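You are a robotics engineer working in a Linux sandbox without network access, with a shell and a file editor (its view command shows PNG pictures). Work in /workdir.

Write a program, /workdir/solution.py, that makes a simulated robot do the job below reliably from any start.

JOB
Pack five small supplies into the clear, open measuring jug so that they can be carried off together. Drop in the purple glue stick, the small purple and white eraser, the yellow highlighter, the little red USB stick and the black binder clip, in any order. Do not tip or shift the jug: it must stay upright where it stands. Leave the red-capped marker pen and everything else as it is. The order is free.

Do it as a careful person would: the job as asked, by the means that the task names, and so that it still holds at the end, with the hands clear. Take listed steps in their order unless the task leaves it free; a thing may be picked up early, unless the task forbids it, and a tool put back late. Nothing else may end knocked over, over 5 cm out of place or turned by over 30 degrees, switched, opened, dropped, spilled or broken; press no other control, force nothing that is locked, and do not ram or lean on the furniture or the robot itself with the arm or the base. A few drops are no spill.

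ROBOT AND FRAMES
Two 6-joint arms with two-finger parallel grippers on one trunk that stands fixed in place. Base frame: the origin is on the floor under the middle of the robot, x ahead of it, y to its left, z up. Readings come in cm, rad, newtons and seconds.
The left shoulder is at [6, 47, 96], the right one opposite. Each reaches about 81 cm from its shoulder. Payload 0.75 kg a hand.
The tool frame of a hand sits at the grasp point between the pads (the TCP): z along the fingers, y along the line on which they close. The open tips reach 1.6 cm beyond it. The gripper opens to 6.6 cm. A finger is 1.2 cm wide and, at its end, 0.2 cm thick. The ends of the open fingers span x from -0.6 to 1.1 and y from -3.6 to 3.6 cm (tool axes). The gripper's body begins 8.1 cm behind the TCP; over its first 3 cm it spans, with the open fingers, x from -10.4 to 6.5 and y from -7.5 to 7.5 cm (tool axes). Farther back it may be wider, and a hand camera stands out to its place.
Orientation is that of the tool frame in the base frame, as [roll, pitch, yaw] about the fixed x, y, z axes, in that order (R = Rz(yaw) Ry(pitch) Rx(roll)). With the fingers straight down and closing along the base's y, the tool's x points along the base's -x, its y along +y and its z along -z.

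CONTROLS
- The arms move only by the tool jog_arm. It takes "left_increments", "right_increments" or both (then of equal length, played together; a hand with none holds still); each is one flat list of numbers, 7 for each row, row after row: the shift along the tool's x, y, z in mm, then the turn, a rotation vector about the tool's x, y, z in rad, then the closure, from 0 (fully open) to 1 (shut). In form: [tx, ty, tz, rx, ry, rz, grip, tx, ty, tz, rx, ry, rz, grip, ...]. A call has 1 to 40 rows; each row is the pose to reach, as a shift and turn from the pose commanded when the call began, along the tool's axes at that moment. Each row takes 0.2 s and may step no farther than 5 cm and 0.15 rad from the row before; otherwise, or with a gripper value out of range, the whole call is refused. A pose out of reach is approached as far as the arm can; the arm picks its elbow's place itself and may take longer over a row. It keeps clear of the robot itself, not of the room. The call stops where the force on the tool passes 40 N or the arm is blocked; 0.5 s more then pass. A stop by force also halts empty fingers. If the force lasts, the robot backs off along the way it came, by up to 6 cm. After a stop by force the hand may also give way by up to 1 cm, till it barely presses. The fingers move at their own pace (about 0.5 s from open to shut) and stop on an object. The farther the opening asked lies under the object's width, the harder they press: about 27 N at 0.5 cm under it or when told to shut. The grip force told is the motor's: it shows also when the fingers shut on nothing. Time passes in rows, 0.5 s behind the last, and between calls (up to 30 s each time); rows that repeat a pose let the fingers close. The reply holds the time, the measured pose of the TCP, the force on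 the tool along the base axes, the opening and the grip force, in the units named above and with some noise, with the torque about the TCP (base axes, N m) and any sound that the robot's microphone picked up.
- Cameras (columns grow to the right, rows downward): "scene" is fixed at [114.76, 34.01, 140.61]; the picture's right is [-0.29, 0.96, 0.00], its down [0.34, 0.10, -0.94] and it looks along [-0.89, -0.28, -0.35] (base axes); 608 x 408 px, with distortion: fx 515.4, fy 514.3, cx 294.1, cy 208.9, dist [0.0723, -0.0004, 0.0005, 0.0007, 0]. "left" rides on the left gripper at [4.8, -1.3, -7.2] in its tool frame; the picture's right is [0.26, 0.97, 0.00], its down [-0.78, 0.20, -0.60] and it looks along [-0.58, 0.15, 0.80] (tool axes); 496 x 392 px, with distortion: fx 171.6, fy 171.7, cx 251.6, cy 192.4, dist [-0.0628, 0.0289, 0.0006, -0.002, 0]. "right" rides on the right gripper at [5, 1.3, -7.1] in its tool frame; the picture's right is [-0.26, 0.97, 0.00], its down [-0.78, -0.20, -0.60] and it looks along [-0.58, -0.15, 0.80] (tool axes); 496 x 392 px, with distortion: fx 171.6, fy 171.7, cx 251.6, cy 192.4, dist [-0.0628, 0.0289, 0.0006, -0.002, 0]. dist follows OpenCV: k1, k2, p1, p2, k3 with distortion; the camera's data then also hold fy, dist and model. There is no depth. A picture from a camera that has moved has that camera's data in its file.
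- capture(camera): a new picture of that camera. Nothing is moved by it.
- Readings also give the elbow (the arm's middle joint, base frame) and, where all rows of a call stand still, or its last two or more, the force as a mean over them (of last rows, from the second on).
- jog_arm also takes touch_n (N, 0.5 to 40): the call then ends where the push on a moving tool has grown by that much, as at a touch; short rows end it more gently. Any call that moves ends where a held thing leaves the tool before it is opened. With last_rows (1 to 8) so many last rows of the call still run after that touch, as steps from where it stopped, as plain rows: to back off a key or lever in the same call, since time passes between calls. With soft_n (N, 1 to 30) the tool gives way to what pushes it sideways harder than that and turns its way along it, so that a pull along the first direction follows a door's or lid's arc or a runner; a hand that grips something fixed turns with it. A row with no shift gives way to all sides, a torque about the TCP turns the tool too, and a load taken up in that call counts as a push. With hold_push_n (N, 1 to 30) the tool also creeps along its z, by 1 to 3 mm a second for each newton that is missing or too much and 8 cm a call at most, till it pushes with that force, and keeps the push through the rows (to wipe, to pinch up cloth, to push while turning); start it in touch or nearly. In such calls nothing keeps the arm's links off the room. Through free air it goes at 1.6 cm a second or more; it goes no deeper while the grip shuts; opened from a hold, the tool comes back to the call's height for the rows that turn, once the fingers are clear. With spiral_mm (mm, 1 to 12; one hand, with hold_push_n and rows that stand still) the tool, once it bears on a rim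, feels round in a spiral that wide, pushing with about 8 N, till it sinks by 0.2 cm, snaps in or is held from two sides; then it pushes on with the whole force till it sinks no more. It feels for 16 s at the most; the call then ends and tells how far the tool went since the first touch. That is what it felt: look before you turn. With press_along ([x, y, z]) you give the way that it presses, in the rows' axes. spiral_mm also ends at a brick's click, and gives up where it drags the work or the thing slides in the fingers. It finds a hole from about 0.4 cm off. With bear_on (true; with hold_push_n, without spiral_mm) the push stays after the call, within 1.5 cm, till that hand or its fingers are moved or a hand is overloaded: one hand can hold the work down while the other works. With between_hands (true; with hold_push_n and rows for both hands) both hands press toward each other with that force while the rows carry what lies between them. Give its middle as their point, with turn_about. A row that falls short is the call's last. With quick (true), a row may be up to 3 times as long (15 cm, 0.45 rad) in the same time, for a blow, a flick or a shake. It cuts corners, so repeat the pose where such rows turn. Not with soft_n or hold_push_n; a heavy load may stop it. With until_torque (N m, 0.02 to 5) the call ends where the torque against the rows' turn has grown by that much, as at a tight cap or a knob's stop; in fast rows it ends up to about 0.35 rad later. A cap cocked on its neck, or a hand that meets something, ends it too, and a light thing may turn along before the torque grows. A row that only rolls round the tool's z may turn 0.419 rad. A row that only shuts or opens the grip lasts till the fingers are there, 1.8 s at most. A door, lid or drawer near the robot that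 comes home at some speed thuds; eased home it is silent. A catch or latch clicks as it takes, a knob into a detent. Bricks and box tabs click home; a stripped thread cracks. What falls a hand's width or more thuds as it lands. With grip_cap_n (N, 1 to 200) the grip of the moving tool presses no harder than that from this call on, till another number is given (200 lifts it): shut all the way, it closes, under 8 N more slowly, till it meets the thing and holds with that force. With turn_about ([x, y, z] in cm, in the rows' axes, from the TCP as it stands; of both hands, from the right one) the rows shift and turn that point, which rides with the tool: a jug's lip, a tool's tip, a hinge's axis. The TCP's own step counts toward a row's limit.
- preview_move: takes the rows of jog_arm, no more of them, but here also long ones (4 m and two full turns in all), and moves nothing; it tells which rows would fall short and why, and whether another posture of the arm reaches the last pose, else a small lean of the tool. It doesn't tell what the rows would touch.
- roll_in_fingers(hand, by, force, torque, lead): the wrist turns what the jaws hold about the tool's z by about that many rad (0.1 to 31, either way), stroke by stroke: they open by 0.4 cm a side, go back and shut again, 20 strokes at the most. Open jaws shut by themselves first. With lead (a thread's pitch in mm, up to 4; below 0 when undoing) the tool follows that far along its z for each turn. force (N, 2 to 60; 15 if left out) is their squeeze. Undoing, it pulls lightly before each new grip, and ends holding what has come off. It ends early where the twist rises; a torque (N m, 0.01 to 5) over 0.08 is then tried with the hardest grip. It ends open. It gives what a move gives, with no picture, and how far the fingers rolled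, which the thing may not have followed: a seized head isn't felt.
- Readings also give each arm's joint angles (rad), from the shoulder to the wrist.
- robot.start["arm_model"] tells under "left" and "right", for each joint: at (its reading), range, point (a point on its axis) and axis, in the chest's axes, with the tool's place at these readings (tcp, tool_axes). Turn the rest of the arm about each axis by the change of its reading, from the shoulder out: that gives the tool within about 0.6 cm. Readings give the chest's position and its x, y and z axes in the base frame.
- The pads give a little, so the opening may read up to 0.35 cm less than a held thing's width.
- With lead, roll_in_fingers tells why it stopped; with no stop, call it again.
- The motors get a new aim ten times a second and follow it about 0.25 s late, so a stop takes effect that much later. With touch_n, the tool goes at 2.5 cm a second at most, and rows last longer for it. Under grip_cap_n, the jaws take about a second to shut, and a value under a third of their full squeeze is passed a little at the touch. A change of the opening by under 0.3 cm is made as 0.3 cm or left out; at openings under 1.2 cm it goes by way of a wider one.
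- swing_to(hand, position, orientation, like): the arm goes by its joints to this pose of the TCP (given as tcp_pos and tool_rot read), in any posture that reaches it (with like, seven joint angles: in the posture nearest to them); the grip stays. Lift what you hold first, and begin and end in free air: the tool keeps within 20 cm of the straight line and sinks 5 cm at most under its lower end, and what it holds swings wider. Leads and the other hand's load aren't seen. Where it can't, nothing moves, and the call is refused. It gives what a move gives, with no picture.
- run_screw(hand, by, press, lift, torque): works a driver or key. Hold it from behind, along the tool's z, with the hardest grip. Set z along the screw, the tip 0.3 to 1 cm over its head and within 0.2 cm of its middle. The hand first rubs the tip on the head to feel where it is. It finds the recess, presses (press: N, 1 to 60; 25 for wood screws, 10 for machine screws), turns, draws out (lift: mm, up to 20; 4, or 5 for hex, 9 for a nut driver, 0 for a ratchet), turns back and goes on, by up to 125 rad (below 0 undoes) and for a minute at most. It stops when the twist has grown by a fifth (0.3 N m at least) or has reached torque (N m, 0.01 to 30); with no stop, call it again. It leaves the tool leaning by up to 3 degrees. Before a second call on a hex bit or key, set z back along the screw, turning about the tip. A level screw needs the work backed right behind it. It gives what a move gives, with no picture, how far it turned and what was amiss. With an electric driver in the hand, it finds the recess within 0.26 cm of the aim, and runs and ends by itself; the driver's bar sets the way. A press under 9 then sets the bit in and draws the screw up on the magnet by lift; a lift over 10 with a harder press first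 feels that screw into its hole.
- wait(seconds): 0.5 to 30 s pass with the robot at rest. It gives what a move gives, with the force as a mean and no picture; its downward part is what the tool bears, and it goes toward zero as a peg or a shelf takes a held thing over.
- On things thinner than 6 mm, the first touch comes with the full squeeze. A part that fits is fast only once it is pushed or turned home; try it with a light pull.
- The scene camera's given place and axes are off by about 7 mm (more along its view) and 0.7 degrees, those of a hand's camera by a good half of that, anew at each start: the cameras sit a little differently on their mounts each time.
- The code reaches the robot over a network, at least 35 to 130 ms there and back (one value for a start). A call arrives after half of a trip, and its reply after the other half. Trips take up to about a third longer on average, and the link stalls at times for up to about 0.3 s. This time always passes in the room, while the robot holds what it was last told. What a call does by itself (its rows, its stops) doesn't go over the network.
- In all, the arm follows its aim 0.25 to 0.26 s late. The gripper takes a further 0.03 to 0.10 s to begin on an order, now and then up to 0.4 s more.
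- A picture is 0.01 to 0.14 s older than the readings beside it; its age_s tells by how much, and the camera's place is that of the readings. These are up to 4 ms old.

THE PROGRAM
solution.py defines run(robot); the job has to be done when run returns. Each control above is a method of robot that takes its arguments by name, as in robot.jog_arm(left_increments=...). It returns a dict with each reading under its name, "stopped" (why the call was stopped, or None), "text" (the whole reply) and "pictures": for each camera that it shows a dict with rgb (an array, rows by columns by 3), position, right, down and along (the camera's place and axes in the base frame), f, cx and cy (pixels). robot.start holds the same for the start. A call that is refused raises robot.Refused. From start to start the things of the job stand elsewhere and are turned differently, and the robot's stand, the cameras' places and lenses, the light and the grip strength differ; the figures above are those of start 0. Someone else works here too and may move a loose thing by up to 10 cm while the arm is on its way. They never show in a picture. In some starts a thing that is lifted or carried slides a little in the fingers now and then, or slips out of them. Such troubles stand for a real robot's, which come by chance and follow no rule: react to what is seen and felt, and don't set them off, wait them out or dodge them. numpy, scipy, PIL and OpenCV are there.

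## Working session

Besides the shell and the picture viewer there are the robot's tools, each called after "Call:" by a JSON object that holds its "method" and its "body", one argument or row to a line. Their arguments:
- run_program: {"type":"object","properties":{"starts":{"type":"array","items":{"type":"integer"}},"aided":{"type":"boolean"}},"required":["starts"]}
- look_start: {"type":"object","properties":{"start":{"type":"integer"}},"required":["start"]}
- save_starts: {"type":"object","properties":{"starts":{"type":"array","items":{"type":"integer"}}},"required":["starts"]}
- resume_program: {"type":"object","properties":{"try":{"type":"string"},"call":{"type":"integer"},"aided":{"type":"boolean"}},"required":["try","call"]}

Start 0 reads:
time_s: 0.0
left_tcp_pos: [30.06, 47.01, 117.84]
left_tool_rot: [-3.14, -0.007, -3.141]
left_ft_force: [0.1, -0.8, 1.4]
left_moment: [-0.01, 0.05, 0.02]
left_grip_width: 6.6
left_gripper_force: 0.0
left_joint angles: [-0.002, -0.312, 0.0, 1.492, 0.002, 1.969, -0.003]
left_elbow: [2.5, 47.0, 126.4]
right_tcp_pos: [27.79, -21.93, 118.31]
right_tool_rot: [-3.138, -0.005, -3.14]
right_ft_force: [0.0, 0.1, 0.2]
right_moment: [-0.02, 0.04, 0.01]
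right_grip_width: 6.6
right_gripper_force: 0.0
right_joint angles: [0.855, 0.002, 0.0, 1.148, 0.002, 2.0, 0.852]
right_elbow: [9.9, -42.5, 126.0]
chest position: [0.0, -0.01, 96.0]
chest axes: [[1.0, 0.0, 0.0], [0.0, 1.0, 0.0], [0.0, 0.0, 1.0]]
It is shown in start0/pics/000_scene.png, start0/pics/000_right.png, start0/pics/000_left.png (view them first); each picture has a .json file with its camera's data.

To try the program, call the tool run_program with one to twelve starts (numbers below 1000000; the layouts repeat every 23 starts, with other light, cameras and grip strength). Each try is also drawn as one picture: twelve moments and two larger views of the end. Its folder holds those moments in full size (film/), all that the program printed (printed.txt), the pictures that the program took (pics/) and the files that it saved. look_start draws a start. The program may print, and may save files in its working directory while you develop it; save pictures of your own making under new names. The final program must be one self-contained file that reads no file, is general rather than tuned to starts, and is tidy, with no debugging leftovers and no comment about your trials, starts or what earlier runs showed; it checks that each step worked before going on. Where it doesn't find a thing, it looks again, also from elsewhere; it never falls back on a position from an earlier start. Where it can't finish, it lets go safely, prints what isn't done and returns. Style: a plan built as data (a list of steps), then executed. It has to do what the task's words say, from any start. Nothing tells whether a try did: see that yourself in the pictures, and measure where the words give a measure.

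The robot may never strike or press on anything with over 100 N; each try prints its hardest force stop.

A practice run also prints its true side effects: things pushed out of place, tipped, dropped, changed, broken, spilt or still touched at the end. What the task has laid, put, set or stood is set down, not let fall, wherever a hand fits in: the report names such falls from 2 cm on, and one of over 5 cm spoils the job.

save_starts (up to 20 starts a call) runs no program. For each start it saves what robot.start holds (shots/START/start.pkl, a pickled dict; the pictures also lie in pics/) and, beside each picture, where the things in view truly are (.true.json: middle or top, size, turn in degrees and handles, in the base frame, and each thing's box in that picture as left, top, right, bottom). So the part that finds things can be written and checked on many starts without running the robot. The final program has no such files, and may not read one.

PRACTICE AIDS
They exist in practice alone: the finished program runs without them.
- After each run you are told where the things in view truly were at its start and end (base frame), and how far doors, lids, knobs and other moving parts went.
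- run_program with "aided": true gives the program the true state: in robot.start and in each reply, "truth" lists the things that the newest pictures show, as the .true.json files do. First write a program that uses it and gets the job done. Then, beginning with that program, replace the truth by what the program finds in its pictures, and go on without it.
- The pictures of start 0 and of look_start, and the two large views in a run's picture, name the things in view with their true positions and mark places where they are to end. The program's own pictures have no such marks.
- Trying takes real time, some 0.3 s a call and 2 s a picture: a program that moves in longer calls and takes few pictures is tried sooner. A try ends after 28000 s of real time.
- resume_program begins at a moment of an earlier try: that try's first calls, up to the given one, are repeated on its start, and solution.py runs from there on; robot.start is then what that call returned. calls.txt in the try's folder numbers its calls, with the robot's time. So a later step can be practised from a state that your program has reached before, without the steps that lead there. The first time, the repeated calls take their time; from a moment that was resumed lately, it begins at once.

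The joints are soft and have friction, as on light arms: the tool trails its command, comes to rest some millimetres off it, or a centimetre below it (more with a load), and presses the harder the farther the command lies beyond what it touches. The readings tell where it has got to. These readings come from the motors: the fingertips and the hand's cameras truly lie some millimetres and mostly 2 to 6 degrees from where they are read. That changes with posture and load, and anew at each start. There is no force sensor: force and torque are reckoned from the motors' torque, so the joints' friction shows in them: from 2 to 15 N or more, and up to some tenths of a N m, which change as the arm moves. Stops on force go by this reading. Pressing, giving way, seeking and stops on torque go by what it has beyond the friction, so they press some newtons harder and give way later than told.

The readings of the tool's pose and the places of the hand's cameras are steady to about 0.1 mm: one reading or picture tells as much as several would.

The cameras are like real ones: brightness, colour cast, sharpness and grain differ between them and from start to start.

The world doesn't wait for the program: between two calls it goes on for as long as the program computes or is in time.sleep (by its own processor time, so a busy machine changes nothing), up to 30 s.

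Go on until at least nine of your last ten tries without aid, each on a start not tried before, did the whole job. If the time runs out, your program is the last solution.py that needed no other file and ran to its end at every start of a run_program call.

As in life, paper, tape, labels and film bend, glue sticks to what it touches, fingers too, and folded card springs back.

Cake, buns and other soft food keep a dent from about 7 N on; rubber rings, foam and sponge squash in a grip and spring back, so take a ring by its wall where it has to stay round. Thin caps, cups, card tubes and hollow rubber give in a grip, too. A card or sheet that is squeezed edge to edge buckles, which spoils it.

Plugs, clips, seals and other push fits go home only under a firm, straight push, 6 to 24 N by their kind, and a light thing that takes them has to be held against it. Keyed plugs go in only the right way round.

```bash
cd /workdir; ls -laR . | head -50; cat start0/pics/*.json; nproc; free -g; python3 -c "import cv2, numpy, scipy; print(cv2.__version__, numpy.__version__, scipy.__version__)"; pip list 2>/dev/null
```

```text
.:
total 16
drwxr-xr-x  4 agent agent 4096 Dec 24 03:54 .
drwxr-xr-x 22 root  root  4096 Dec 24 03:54 ..
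drwxr-xr-x  2 agent agent 4096 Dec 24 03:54 pics
drwxr-xr-x  3 agent agent 4096 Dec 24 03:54 start0

./pics:
total 8
drwxr-xr-x 2 agent agent 4096 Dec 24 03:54 .
drwxr-xr-x 4 agent agent 4096 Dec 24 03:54 ..

./start0:
total 12
drwxr-xr-x 3 agent agent 4096 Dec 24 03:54 .
drwxr-xr-x 4 agent agent 4096 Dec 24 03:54 ..
drwxr-xr-x 2 agent agent 4096 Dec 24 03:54 pics

./start0/pics:
total 868
drwxr-xr-x 2 agent agent   4096 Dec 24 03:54 .
drwxr-xr-x 3 agent agent   4096 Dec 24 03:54 ..
-rw-r--r-- 1 agent agent    274 Jan  1  1970 000_left.json
-rw-r--r-- 1 agent agent 288778 Jan  1  1970 000_left.png
-rw-r--r-- 1 agent agent    274 Jan  1  1970 000_right.json
-rw-r--r-- 1 agent agent 271089 Jan  1  1970 000_right.png
-rw-r--r-- 1 agent agent    274 Jan  1  1970 000_scene.json
-rw-r--r-- 1 agent agent 301723 Jan  1  1970 000_scene.png
{"position": [25.26, 45.75, 125.15], "right": [-0.256, 0.9667, -0.0004], "down": [0.7784, 0.2064, 0.5929], "along": [0.5732, 0.1514, -0.8053], "f": 171.6, "cx": 251.6, "cy": 192.4, "fy": 171.7, "dist": [-0.0628, 0.0289, 0.0006, -0.002, 0], "model": "radial", "age_s": 0.116}{"position": [22.74, -20.46, 125.43], "right": [0.253, 0.9675, -0.0047], "down": [0.7786, -0.2007, 0.5946], "along": [0.5743, -0.154, -0.804], "f": 171.6, "cx": 251.6, "cy": 192.4, "fy": 171.7, "dist": [-0.0628, 0.0289, 0.0006, -0.002, 0], "model": "radial", "age_s": 0.137}{"position": [114.76, 34.01, 140.61], "right": [-0.2939, 0.9558, 0.0], "down": [0.3369, 0.1036, -0.9358], "along": [-0.8945, -0.275, -0.3524], "f": 515.4, "cx": 294.1, "cy": 208.9, "fy": 514.3, "dist": [0.0723, -0.0004, 0.0005, 0.0007, 0], "model": "radial", "age_s": 0.124}2
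               total        used        free      shared  buff/cache   available
Mem:               3           0           3           0           0           3
Swap:              0           0           0
4.12.0 2.3.5 1.16.1
```

View /workdir/start0/pics/000_scene.png

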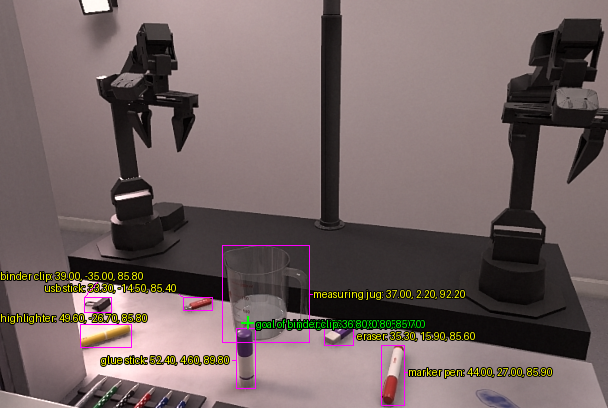

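View /workdir/start0/pics/000_right.png

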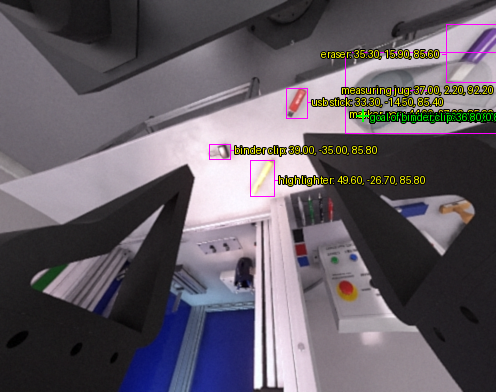

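View /workdir/start0/pics/000_left.png

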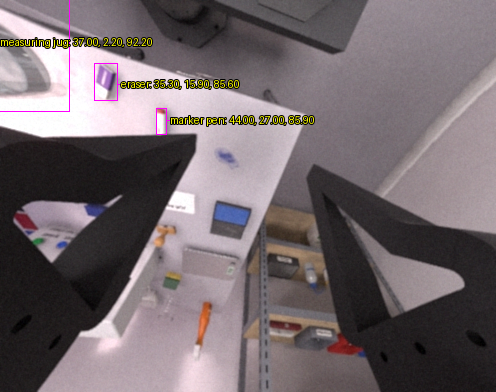

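Call:
{"method": "save_starts", "body": {
  "starts": [0,1,2,3,4,5,6,7,8,9,10,11]
}}

```text
shots/0: start.pkl, pics/000_scene.true.json, pics/000_right.true.json, pics/000_left.true.json
shots/1: start.pkl, pics/000_scene.true.json, pics/000_right.true.json, pics/000_left.true.json
shots/2: start.pkl, pics/000_scene.true.json, pics/000_right.true.json, pics/000_left.true.json
shots/3: start.pkl, pics/000_scene.true.json, pics/000_right.true.json, pics/000_left.true.json
shots/4: start.pkl, pics/000_scene.true.json, pics/000_right.true.json, pics/000_left.true.json
shots/5: start.pkl, pics/000_scene.true.json, pics/000_right.true.json, pics/000_left.true.json
shots/6: start.pkl, pics/000_scene.true.json, pics/000_right.true.json, pics/000_left.true.json
shots/7: start.pkl, pics/000_scene.true.json, pics/000_right.true.json, pics/000_left.true.json
shots/8: start.pkl, pics/000_scene.true.json, pics/000_right.true.json, pics/000_left.true.json
shots/9: start.pkl, pics/000_scene.true.json, pics/000_right.true.json, pics/000_left.true.json
shots/10: start.pkl, pics/000_scene.true.json, pics/000_right.true.json, pics/000_left.true.json
shots/11: start.pkl, pics/000_scene.true.json, pics/000_right.true.json, pics/000_left.true.json
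```

```bash
cd /workdir; ls -R shots/0; cat shots/0/pics/000_scene.true.json; echo; cat shots/0/pics/000_right.true.json; echo; python3 -c "
import pickle
s=pickle.load(open('shots/0/start.pkl','rb'))
for k,v in s.items():
    if k=='pictures':
        for c,p in v.items(): print(c,{a:(b if a!='rgb' else b.shape) for a,b in p.items()})
    else: print(k,repr(v))
"
```

```text
shots/0:
pics
start.pkl

shots/0/pics:
000_left.json
000_left.png
000_left.true.json
000_right.json
000_right.png
000_right.true.json
000_scene.json
000_scene.png
000_scene.true.json
{"time_s": 0.0, "things": [{"name": "glue stick", "centre": [52.4, 4.6, 89.8], "size": [2.5, 2.4, 9.7], "yaw": -77.0, "tilt": 0, "foot_top_z": [85.0, 94.7], "box": [236, 328, 255, 388]}, {"name": "measuring jug", "centre": [37.0, 2.2, 92.2], "size": [17.3, 12.0, 14.5], "yaw": 82.0, "tilt": 0, "foot_top_z": [85.0, 99.5], "handles": [[38.2, 10.2, 93.0]], "box": [222, 245, 309, 342]}, {"name": "eraser", "centre": [35.3, 15.9, 85.6], "size": [6.2, 2.2, 1.2], "yaw": -24.0, "tilt": 0, "foot_top_z": [85.0, 86.2], "box": [324, 322, 353, 345]}, {"name": "highlighter", "centre": [49.6, -26.7, 85.8], "size": [12.2, 1.7, 1.7], "yaw": 139.0, "tilt": 0, "foot_top_z": [85.0, 86.7], "box": [80, 324, 131, 347]}, {"name": "usb stick", "centre": [33.3, -14.5, 85.4], "size": [5.8, 1.8, 0.9], "yaw": -41.0, "tilt": 0, "foot_top_z": [85.0, 85.9], "box": [183, 297, 212, 310]}, {"name": "binder clip", "centre": [39.0, -35.0, 85.8], "size": [3.2, 5.3, 1.7], "yaw": 177.0, "tilt": 0, "foot_top_z": [85.0, 86.7], "box": [84, 297, 111, 312]}, {"name": "marker pen", "centre": [44.0, 27.0, 85.9], "size": [13.5, 2.0, 1.8], "yaw": 0.0, "tilt": 0, "foot_top_z": [85.0, 86.8], "box": [381, 345, 404, 405]}]}
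{"time_s": 0.0, "things": [{"name": "glue stick", "centre": [52.4, 4.6, 89.8], "size": [2.5, 2.4, 9.7], "yaw": -77.0, "tilt": 0, "foot_top_z": [85.0, 94.7]}, {"name": "measuring jug", "centre": [37.0, 2.2, 92.2], "size": [17.3, 12.0, 14.5], "yaw": 82.0, "tilt": 0, "foot_top_z": [85.0, 99.5], "handles": [[38.2, 10.2, 93.0]], "box": [345, 52, 516, 133]}, {"name": "eraser", "centre": [35.3, 15.9, 85.6], "size": [6.2, 2.2, 1.2], "yaw": -24.0, "tilt": 0, "foot_top_z": [85.0, 86.2], "box": [446, 24, 512, 82]}, {"name": "highlighter", "centre": [49.6, -26.7, 85.8], "size": [12.2, 1.7, 1.7], "yaw": 139.0, "tilt": 0, "foot_top_z": [85.0, 86.7], "box": [250, 160, 274, 196]}, {"name": "usb stick", "centre": [33.3, -14.5, 85.4], "size": [5.8, 1.8, 0.9], "yaw": -41.0, "tilt": 0, "foot_top_z": [85.0, 85.9], "box": [286, 88, 307, 118]}, {"name": "binder clip", "centre": [39.0, -35.0, 85.8], "size": [3.2, 5.3, 1.7], "yaw": 177.0, "tilt": 0, "foot_top_z": [85.0, 86.7], "box": [209, 144, 230, 159]}, {"name": "marker pen", "centre": [44.0, 27.0, 85.9], "size": [13.5, 2.0, 1.8], "yaw": 0.0, "tilt": 0, "foot_top_z": [85.0, 86.8], "box": [504, 19, 602, 117]}]}
stopped None
text 'time_s: 0.0\nleft_tcp_pos: [30.06, 47.01, 117.84]\nleft_tool_rot: [-3.14, -0.007, -3.141]\nleft_ft_force: [0.1, -0.8, 1.4]\nleft_moment: [-0.01, 0.05, 0.02]\nleft_grip_width: 6.6\nleft_gripper_force: 0.0\nleft_joint angles: [-0.002, -0.312, 0.0, 1.492, 0.002, 1.969, -0.003]\nleft_elbow: [2.5, 47.0, 126.4]\nright_tcp_pos: [27.79, -21.93, 118.31]\nright_tool_rot: [-3.138, -0.005, -3.14]\nright_ft_force: [0.0, 0.1, 0.2]\nright_moment: [-0.02, 0.04, 0.01]\nright_grip_width: 6.6\nright_gripper_force: 0.0\nright_joint angles: [0.855, 0.002, 0.0, 1.148, 0.002, 2.0, 0.852]\nright_elbow: [9.9, -42.5, 126.0]\nchest position: [0.0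, -0.01, 96.0]\nchest axes: [[1.0, 0.0, 0.0], [0.0, 1.0, 0.0], [0.0, 0.0, 1.0]]'
time_s 0.0
left_tcp_pos [30.06, 47.01, 117.84]
left_tool_rot [-3.14, -0.007, -3.141]
left_ft_force [0.1, -0.8, 1.4]
left_moment [-0.01, 0.05, 0.02]
left_grip_width 6.6
left_gripper_force 0.0
left_joint angles [-0.002, -0.312, 0.0, 1.492, 0.002, 1.969, -0.003]
left_elbow [2.5, 47.0, 126.4]
right_tcp_pos [27.79, -21.93, 118.31]
right_tool_rot [-3.138, -0.005, -3.14]
right_ft_force [0.0, 0.1, 0.2]
right_moment [-0.02, 0.04, 0.01]
right_grip_width 6.6
right_gripper_force 0.0
right_joint angles [0.855, 0.002, 0.0, 1.148, 0.002, 2.0, 0.852]
right_elbow [9.9, -42.5, 126.0]
chest position [0.0, -0.01, 96.0]
chest axes [[1.0, 0.0, 0.0], [0.0, 1.0, 0.0], [0.0, 0.0, 1.0]]
scene {'position': array([114.76,  34.01, 140.61]), 'right': array([-0.2939,  0.9558,  0.    ]), 'down': array([ 0.3369,  0.1036, -0.9358]), 'along': array([-0.8945, -0.275 , -0.3524]), 'f': 515.4, 'cx': 294.1, 'cy': 208.9, 'fy': 514.3, 'dist': array([ 0.0723, -0.0004,  0.0005,  0.0007,  0.    ]), 'model': 'radial', 'age_s': 0.124, 'rgb': (408, 608, 3)}
right {'position': array([ 22.74, -20.46, 125.43]), 'right': array([ 0.253 ,  0.9675, -0.0047]), 'down': array([ 0.7786, -0.2007,  0.5946]), 'along': array([ 0.5743, -0.154 , -0.804 ]), 'f': 171.6, 'cx': 251.6, 'cy': 192.4, 'fy': 171.7, 'dist': array([-0.0628,  0.0289,  0.0006, -0.002 ,  0.    ]), 'model': 'radial', 'age_s': 0.137, 'rgb': (392, 496, 3)}
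left {'position': array([ 25.26,  45.75, 125.15]), 'right': array([-2.560e-01,  9.667e-01, -4.000e-04]), 'down': array([0.7784, 0.2064, 0.5929]), 'along': array([ 0.5732,  0.1514, -0.8053]), 'f': 171.6, 'cx': 251.6, 'cy': 192.4, 'fy': 171.7, 'dist': array([-0.0628,  0.0289,  0.0006, -0.002 ,  0.    ]), 'model': 'radial', 'age_s': 0.116, 'rgb': (392, 496, 3)}
arm_model {'left': {'at': [-0.00227, -0.31224, 0.0, 1.49156, 0.00175, 1.96925, -0.00332], 'range': [[-3.05433, 3.05433], [-1.81514, 1.22173], [0.0, 0.0], [0.03491, 3.10669], [-3.05433, 3.05433], [-1.8326, 2.19911], [-3.05433, 3.05433]], 'point': [[6.0, 47.0, -4.81], [6.0, 47.0, 0.0], [6.0, 47.0, 0.0], [2.45, 46.99, 30.38], [20.94, 47.03, 38.01], [30.18, 47.06, 41.83], [30.11, 47.04, 31.35]], 'axis': [[0.0, 0.0, -1.0], [-0.0023, 1.0, 0.0], [0.0, 0.0, 0.0], [-0.0023, 1.0, 0.0], [-0.9243, -0.0022, -0.3816], [-0.0017, 1.0, -0.0016], [0.0069, 0.0016, 1.0]], 'slides': [False, False, False, False, False, False, False], 'tcp': [30.05, 47.03, 21.85], 'tool_axes': [[-1.0, 0.0009, 0.0061], [0.0009, 1.0, -0.0016], [-0.0061, -0.0016, -1.0]]}, 'right': {'at': [0.85434, 0.00122, 0.0, 1.14825, 0.00227, 1.99945, 0.85224], 'range': [[-3.05433, 3.05433], [-1.81514, 1.22173], [0.0, 0.0], [0.03491, 3.10669], [-3.05433, 3.05433], [-1.8326, 2.19911], [-3.05433, 3.05433]], 'point': [[6.0, -47.0, -4.81], [6.0, -47.0, 0.0], [6.0, -47.0, 0.0], [9.93, -42.48, 29.99], [21.92, -28.72, 38.17], [27.91, -21.83, 42.26], [27.85, -21.88, 31.79]], 'axis': [[0.0, 0.0, 1.0], [-0.7542, 0.6567, 0.0], [0.0, 0.0, 0.0], [-0.7542, 0.6567, 0.0], [0.5992, 0.6882, 0.409], [-0.7548, 0.656, 0.0021], [-0.0063, -0.0041, -1.0]], 'slides': [False, False, False, False, False, False, False], 'tcp': [27.79, -21.92, 22.29], 'tool_axes': [[-1.0, -0.0023, 0.0055], [-0.0023, 1.0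, -0.0041], [-0.0055, -0.0041, -1.0]]}}
```

```bash
cd /workdir; cat > summ.py <<'E'
import json,pickle,sys,glob,os
for i in sorted(int(os.path.basename(d)) for d in glob.glob('shots/*')):
    s=pickle.load(open(f'shots/{i}/start.pkl','rb'))
    p=s['pictures']['scene']
    print(i,'L',s['left_tcp_pos'],'R',s['right_tcp_pos'],'chest',s['chest position'],'cam',p['position'],p['along'],p['f'],s['pictures']['left']['f'])
    seen={}
    for c in ['scene','left','right']:
        for t in json.load(open(f'shots/{i}/pics/000_{c}.true.json'))['things']:
            seen.setdefault(t['name'],t)
    for n,t in seen.items(): print('   ',n,t['centre'],t['size'],t['yaw'],t['tilt'],t['foot_top_z'],t.get('handles',''),t.get('box'))
E
python3 summ.py
python3 -c "
import cv2,numpy as np
for c in ['scene','left','right']:
  for k in range(2):
    ims=[cv2.imread(f'shots/{i}/pics/000_{c}.png') for i in range(6*k,6*k+6)]
    cv2.imwrite(f'pics/m_{c}{k}.png',np.vstack([np.hstack(ims[0:3]),np.hstack(ims[3:6])]))
"
```

```text
0 L [30.06, 47.01, 117.84] R [27.79, -21.93, 118.31] chest [0.0, -0.01, 96.0] cam [114.76  34.01 140.61] [-0.8945 -0.275  -0.3524] 515.4 171.6
    glue stick [52.4, 4.6, 89.8] [2.5, 2.4, 9.7] -77.0 0 [85.0, 94.7]  [236, 328, 255, 388]
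    measuring jug [37.0, 2.2, 92.2] [17.3, 12.0, 14.5] 82.0 0 [85.0, 99.5] [[38.2, 10.2, 93.0]] [222, 245, 309, 342]
    eraser [35.3, 15.9, 85.6] [6.2, 2.2, 1.2] -24.0 0 [85.0, 86.2]  [324, 322, 353, 345]
    highlighter [49.6, -26.7, 85.8] [12.2, 1.7, 1.7] 139.0 0 [85.0, 86.7]  [80, 324, 131, 347]
    usb stick [33.3, -14.5, 85.4] [5.8, 1.8, 0.9] -41.0 0 [85.0, 85.9]  [183, 297, 212, 310]
    binder clip [39.0, -35.0, 85.8] [3.2, 5.3, 1.7] 177.0 0 [85.0, 86.7]  [84, 297, 111, 312]
    marker pen [44.0, 27.0, 85.9] [13.5, 2.0, 1.8] 0.0 0 [85.0, 86.8]  [381, 345, 404, 405]
1 L [30.05, 47.04, 117.87] R [29.36, -19.93, 118.23] chest [-0.01, -0.0, 96.0] cam [ 35.44 -87.54 129.82] [-0.0164  0.9439 -0.3299] 418.0 171.6
    glue stick [54.0, 20.9, 89.8] [2.5, 2.4, 9.7] -159.0 0 [85.0, 94.7]  [365, 200, 378, 236]
    measuring jug [41.0, -0.2, 92.2] [17.3, 12.0, 14.5] -72.0 0 [85.0, 99.5] [[43.5, -7.9, 93.0]] [300, 198, 354, 277]
    eraser [34.3, 24.5, 85.6] [6.2, 2.2, 1.2] -83.0 0 [85.0, 86.2]  [294, 221, 304, 233]
    highlighter [47.8, -30.7, 85.8] [12.2, 1.7, 1.7] -61.0 0 [85.0, 86.7]  [354, 331, 413, 387]
    usb stick [33.3, -24.2, 85.4] [5.8, 1.8, 0.9] 129.0 0 [85.0, 85.9]  [278, 322, 304, 343]
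    binder clip [39.3, -22.6, 85.8] [3.2, 5.3, 1.7] 177.0 0 [85.0, 86.7]  [315, 313, 334, 338]
    marker pen [44.0, 27.0, 85.9] [13.5, 2.0, 1.8] 0.0 0 [85.0, 86.8]  [310, 220, 357, 227]
2 L [30.07, 46.99, 117.85] R [26.46, -11.95, 118.18] chest [-0.0, -0.01, 96.0] cam [ 91.23  72.62 144.82] [-0.6374 -0.6442 -0.4228] 533.9 171.6
    glue stick [53.9, 25.2, 89.8] [2.5, 2.4, 9.7] 132.0 0 [85.0, 94.7]  [234, 344, 254, 407]
    measuring jug [39.2, 3.9, 92.2] [17.3, 12.0, 14.5] 176.0 0 [85.0, 99.5] [[31.2, 4.5, 93.0]] [187, 222, 271, 319]
    eraser [35.8, 18.0, 85.6] [6.2, 2.2, 1.2] -47.0 0 [85.0, 86.2]  [279, 317, 315, 331]
    highlighter [50.6, -22.3, 85.8] [12.2, 1.7, 1.7] 54.0 0 [85.0, 86.7]  [102, 250, 120, 286]
    usb stick [39.6, -17.3, 85.4] [5.8, 1.8, 0.9] 29.0 0 [85.0, 85.9]  [161, 251, 180, 267]
    binder clip [33.7, -24.3, 85.8] [3.2, 5.3, 1.7] 75.0 0 [85.0, 86.7]  [162, 233, 187, 246]
    marker pen [44.0, 32.0, 85.9] [13.5, 2.0, 1.8] 0.0 0 [85.0, 86.8]  [289, 361, 358, 417]
3 L [30.03, 47.0, 117.94] R [25.86, -13.07, 118.2] chest [-0.01, -0.0, 95.98] cam [121.34  27.74 140.99] [-0.9008 -0.1984 -0.3863] 528.3 171.6
    glue stick [56.1, 9.4, 89.8] [2.5, 2.4, 9.7] -129.0 0 [85.0, 94.7]  [260, 309, 277, 370]
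    measuring jug [45.3, -5.4, 92.2] [17.3, 12.0, 14.5] 3.0 0 [85.0, 99.5] [[53.3, -5.0, 93.0]] [169, 223, 238, 328]
    eraser [55.0, 16.3, 85.6] [6.2, 2.2, 1.2] 74.0 0 [85.0, 86.2]  [292, 351, 333, 377]
    highlighter [58.7, -16.0, 85.8] [12.2, 1.7, 1.7] -86.0 0 [85.0, 86.7]  [75, 339, 152, 358]
    usb stick [40.2, -18.2, 85.4] [5.8, 1.8, 0.9] 97.0 0 [85.0, 85.9]  [138, 284, 169, 294]
    binder clip [41.7, -31.5, 85.8] [3.2, 5.3, 1.7] 121.0 0 [85.0, 86.7]  [76, 279, 95, 296]
    marker pen [49.0, 22.0, 85.9] [13.5, 2.0, 1.8] 0.0 0 [85.0, 86.8]  [342, 317, 364, 375]
4 L [30.03, 47.03, 117.84] R [29.31, -19.89, 118.25] chest [0.02, 0.01, 95.99] cam [-32.11 -50.76 142.2 ] [ 0.7457  0.5506 -0.3751] 547.3 171.6
    glue stick [43.7, 17.8, 89.8] [2.5, 2.4, 9.7] 83.0 0 [85.0, 94.7]  [232, 234, 247, 280]
    measuring jug [42.1, -1.4, 92.2] [17.3, 12.0, 14.5] -4.0 0 [85.0, 99.5] [[50.1, -2.0, 93.0]] [273, 230, 344, 328]
    eraser [44.2, 11.9, 85.6] [6.2, 2.2, 1.2] 97.0 0 [85.0, 86.2]  [249, 274, 280, 291]
    highlighter [48.8, -27.2, 85.8] [12.2, 1.7, 1.7] 95.0 0 [85.0, 86.7]  [422, 321, 497, 352]
    usb stick [38.3, -15.7, 85.4] [5.8, 1.8, 0.9] 42.0 0 [85.0, 85.9]  [362, 333, 378, 357]
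    binder clip [40.4, -22.8, 85.8] [3.2, 5.3, 1.7] -15.0 0 [85.0, 86.7]  [400, 346, 432, 367]
    marker pen [44.0, 27.0, 85.9] [13.5, 2.0, 1.8] 0.0 0 [85.0, 86.8]  [184, 247, 233, 278]
5 L [26.64, 64.47, 117.39] R [26.65, -11.46, 118.17] chest [-0.01, 0.0, 95.99] cam [118.95  53.48 147.37] [-0.8665 -0.3002 -0.3988] 520.0 171.6
    glue stick [55.1, 15.3, 89.8] [2.5, 2.4, 9.7] -168.0 0 [85.0, 94.7]  [195, 318, 213, 372]
    measuring jug [41.0, 3.1, 92.2] [17.3, 12.0, 14.5] 164.0 0 [85.0, 99.5] [[33.3, 5.3, 93.0]] [142, 237, 215, 328]
    eraser [38.9, 16.5, 85.6] [6.2, 2.2, 1.2] 135.0 0 [85.0, 86.2]  [233, 307, 265, 324]
    highlighter [48.6, -10.4, 85.8] [12.2, 1.7, 1.7] 162.0 0 [85.0, 86.7]  [75, 298, 134, 334]
    usb stick [38.1, -12.7, 85.4] [5.8, 1.8, 0.9] 171.0 0 [85.0, 85.9]  [116, 281, 140, 296]
    binder clip [52.3, -23.4, 85.8] [3.2, 5.3, 1.7] 85.0 0 [85.0, 86.7]  [38, 308, 51, 320]
6 L [30.08, 47.04, 117.8] R [26.53, -11.87, 118.14] chest [0.01, 0.0, 95.99] cam [ 34.15 -84.46 130.86] [ 0.0061  0.9408 -0.339 ] 421.6 171.6
    glue stick [56.3, 25.7, 89.8] [2.5, 2.4, 9.7] -166.0 0 [85.0, 94.7]  [357, 201, 369, 236]
    measuring jug [45.5, 6.8, 92.2] [17.3, 12.0, 14.5] -126.0 0 [85.0, 99.5] [[40.9, 0.3, 93.0]] [309, 198, 362, 271]
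    eraser [31.5, 21.8, 85.6] [6.2, 2.2, 1.2] 94.0 0 [85.0, 86.2]  [270, 232, 279, 244]
    highlighter [43.3, -12.3, 85.8] [12.2, 1.7, 1.7] -120.0 0 [85.0, 86.7]  [311, 287, 345, 323]
    usb stick [34.8, -14.7, 85.4] [5.8, 1.8, 0.9] 49.0 0 [85.0, 85.9]  [272, 305, 297, 322]
    binder clip [49.3, -30.3, 85.8] [3.2, 5.3, 1.7] -10.0 0 [85.0, 86.7]  [367, 359, 390, 385]
    marker pen [44.0, 27.0, 85.9] [13.5, 2.0, 1.8] 0.0 0 [85.0, 86.8]  [295, 226, 343, 232]
7 L [30.06, 47.03, 115.77] R [29.11, -30.09, 121.16] chest [-0.02, -0.01, 95.99] cam [-49.   -39.27 147.82] [ 0.8395  0.3742 -0.3939] 547.3 171.6
    glue stick [54.5, 3.8, 89.8] [2.5, 2.4, 9.7] -113.0 0 [85.0, 94.7]  [297, 230, 308, 271]
    measuring jug [41.0, -7.9, 92.2] [17.3, 12.0, 14.5] 2.0 0 [85.0, 99.5] [[49.0, -7.6, 93.0]] [297, 236, 360, 328]
    eraser [33.3, 4.5, 85.6] [6.2, 2.2, 1.2] -121.0 0 [85.0, 86.2]  [246, 303, 271, 324]
    highlighter [52.4, -37.4, 85.8] [12.2, 1.7, 1.7] -59.0 0 [85.0, 86.7]  [456, 304, 518, 318]
    usb stick [46.1, -24.2, 85.4] [5.8, 1.8, 0.9] 135.0 0 [85.0, 85.9]  [400, 307, 429, 319]
    binder clip [37.7, -25.6, 85.8] [3.2, 5.3, 1.7] -25.0 0 [85.0, 86.7]  [400, 332, 429, 350]
    marker pen [44.0, 22.0, 85.9] [13.5, 2.0, 1.8] 0.0 0 [85.0, 86.8]  [192, 255, 229, 288]
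8 L [30.08, 47.0, 117.7] R [29.72, -19.24, 118.18] chest [-0.0, -0.02, 96.02] cam [104.26  55.82 137.75] [-0.8087 -0.484  -0.3342] 547.3 171.6
    glue stick [53.0, 14.2, 89.8] [2.5, 2.4, 9.7] 152.0 0 [85.0, 94.7]  [207, 331, 227, 400]
    measuring jug [39.6, 1.6, 92.2] [17.3, 12.0, 14.5] -118.0 0 [85.0, 99.5] [[35.9, -5.5, 93.0]] [173, 239, 247, 347]
    eraser [33.3, 20.3, 85.6] [6.2, 2.2, 1.2] -99.0 0 [85.0, 86.2]  [303, 326, 340, 351]
    highlighter [43.3, -23.7, 85.8] [12.2, 1.7, 1.7] -35.0 0 [85.0, 86.7]  [56, 283, 126, 303]
    usb stick [41.3, -13.0, 85.4] [5.8, 1.8, 0.9] 179.0 0 [85.0, 85.9]  [127, 297, 156, 315]
    binder clip [40.6, -34.3, 85.8] [3.2, 5.3, 1.7] 166.0 0 [85.0, 86.7]  [59, 270, 81, 284]
    marker pen [44.0, 32.0, 85.9] [13.5, 2.0, 1.8] 0.0 0 [85.0, 86.8]  [335, 368, 384, 418]
9 L [30.07, 47.06, 117.81] R [28.62, -20.9, 118.21] chest [0.01, 0.0, 95.98] cam [-35.61 -56.47 125.9 ] [ 0.7713  0.599  -0.2153] 545.8 171.6
    glue stick [34.5, 12.1, 89.8] [2.5, 2.4, 9.7] -137.0 0 [85.0, 94.7]  [225, 257, 240, 311]
    measuring jug [41.7, -1.1, 92.2] [17.3, 12.0, 14.5] -167.0 0 [85.0, 99.5] [[33.8, -2.9, 93.0]] [284, 227, 350, 322]
    eraser [42.8, 21.5, 85.6] [6.2, 2.2, 1.2] -95.0 0 [85.0, 86.2]  [215, 275, 242, 288]
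    highlighter [48.8, -16.7, 85.8] [12.2, 1.7, 1.7] 69.0 0 [85.0, 86.7]  [383, 304, 438, 338]
    usb stick [32.3, -20.4, 85.4] [5.8, 1.8, 0.9] -126.0 0 [85.0, 85.9]  [368, 353, 394, 376]
    binder clip [51.5, -28.7, 85.8] [3.2, 5.3, 1.7] 32.0 0 [85.0, 86.7]  [466, 326, 500, 343]
    marker pen [44.0, 27.0, 85.9] [13.5, 2.0, 1.8] 0.0 0 [85.0, 86.8]  [187, 266, 226, 287]
10 L [30.05, 47.02, 115.78] R [30.98, -28.21, 118.33] chest [-0.01, -0.01, 96.0] cam [-49.33 -38.93 132.09] [ 0.8823  0.3832 -0.2733] 541.7 171.6
    glue stick [54.2, 17.4, 89.8] [2.5, 2.4, 9.7] 115.0 0 [85.0, 94.7]  [241, 218, 253, 261]
    measuring jug [36.7, -9.4, 92.2] [17.3, 12.0, 14.5] -3.0 0 [85.0, 99.5] [[44.7, -9.8, 93.0]] [296, 231, 364, 331]
    eraser [34.4, 9.2, 85.6] [6.2, 2.2, 1.2] -19.0 0 [85.0, 86.2]  [221, 288, 252, 307]
    highlighter [49.8, -33.1, 85.8] [12.2, 1.7, 1.7] 52.0 0 [85.0, 86.7]  [447, 289, 503, 324]
    usb stick [51.1, -22.5, 85.4] [5.8, 1.8, 0.9] 72.0 0 [85.0, 85.9]  [403, 288, 433, 301]
    binder clip [34.7, -40.2, 85.8] [3.2, 5.3, 1.7] -169.0 0 [85.0, 86.7]  [492, 342, 529, 362]
    marker pen [44.0, 22.0, 85.9] [13.5, 2.0, 1.8] 0.0 0 [85.0, 86.8]  [184, 254, 225, 284]
11 L [30.06, 46.99, 117.76] R [30.1, -18.74, 118.14] chest [-0.0, 0.0, 96.0] cam [ 15.47 -82.23 133.57] [ 0.3747  0.8582 -0.3508] 444.7 171.6
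    glue stick [59.0, 19.9, 89.8] [2.5, 2.4, 9.7] 39.0 0 [85.0, 94.7]  [288, 197, 297, 233]
    measuring jug [51.6, -3.6, 92.2] [17.3, 12.0, 14.5] -178.0 0 [85.0, 99.5] [[43.6, -3.9, 93.0]] [265, 204, 341, 285]
    eraser [45.5, 7.4, 85.6] [6.2, 2.2, 1.2] 173.0 0 [85.0, 86.2]  [248, 252, 275, 263]
    highlighter [57.0, -17.4, 85.8] [12.2, 1.7, 1.7] 114.0 0 [85.0, 86.7]  [331, 284, 387, 315]
    usb stick [39.8, -14.7, 85.4] [5.8, 1.8, 0.9] 118.0 0 [85.0, 85.9]  [258, 305, 285, 322]
    binder clip [49.7, -34.9, 85.8] [3.2, 5.3, 1.7] -141.0 0 [85.0, 86.7]  [356, 350, 392, 376]
    marker pen [49.0, 22.0, 85.9] [13.5, 2.0, 1.8] 0.0 0 [85.0, 86.8]  [230, 224, 280, 239]
```

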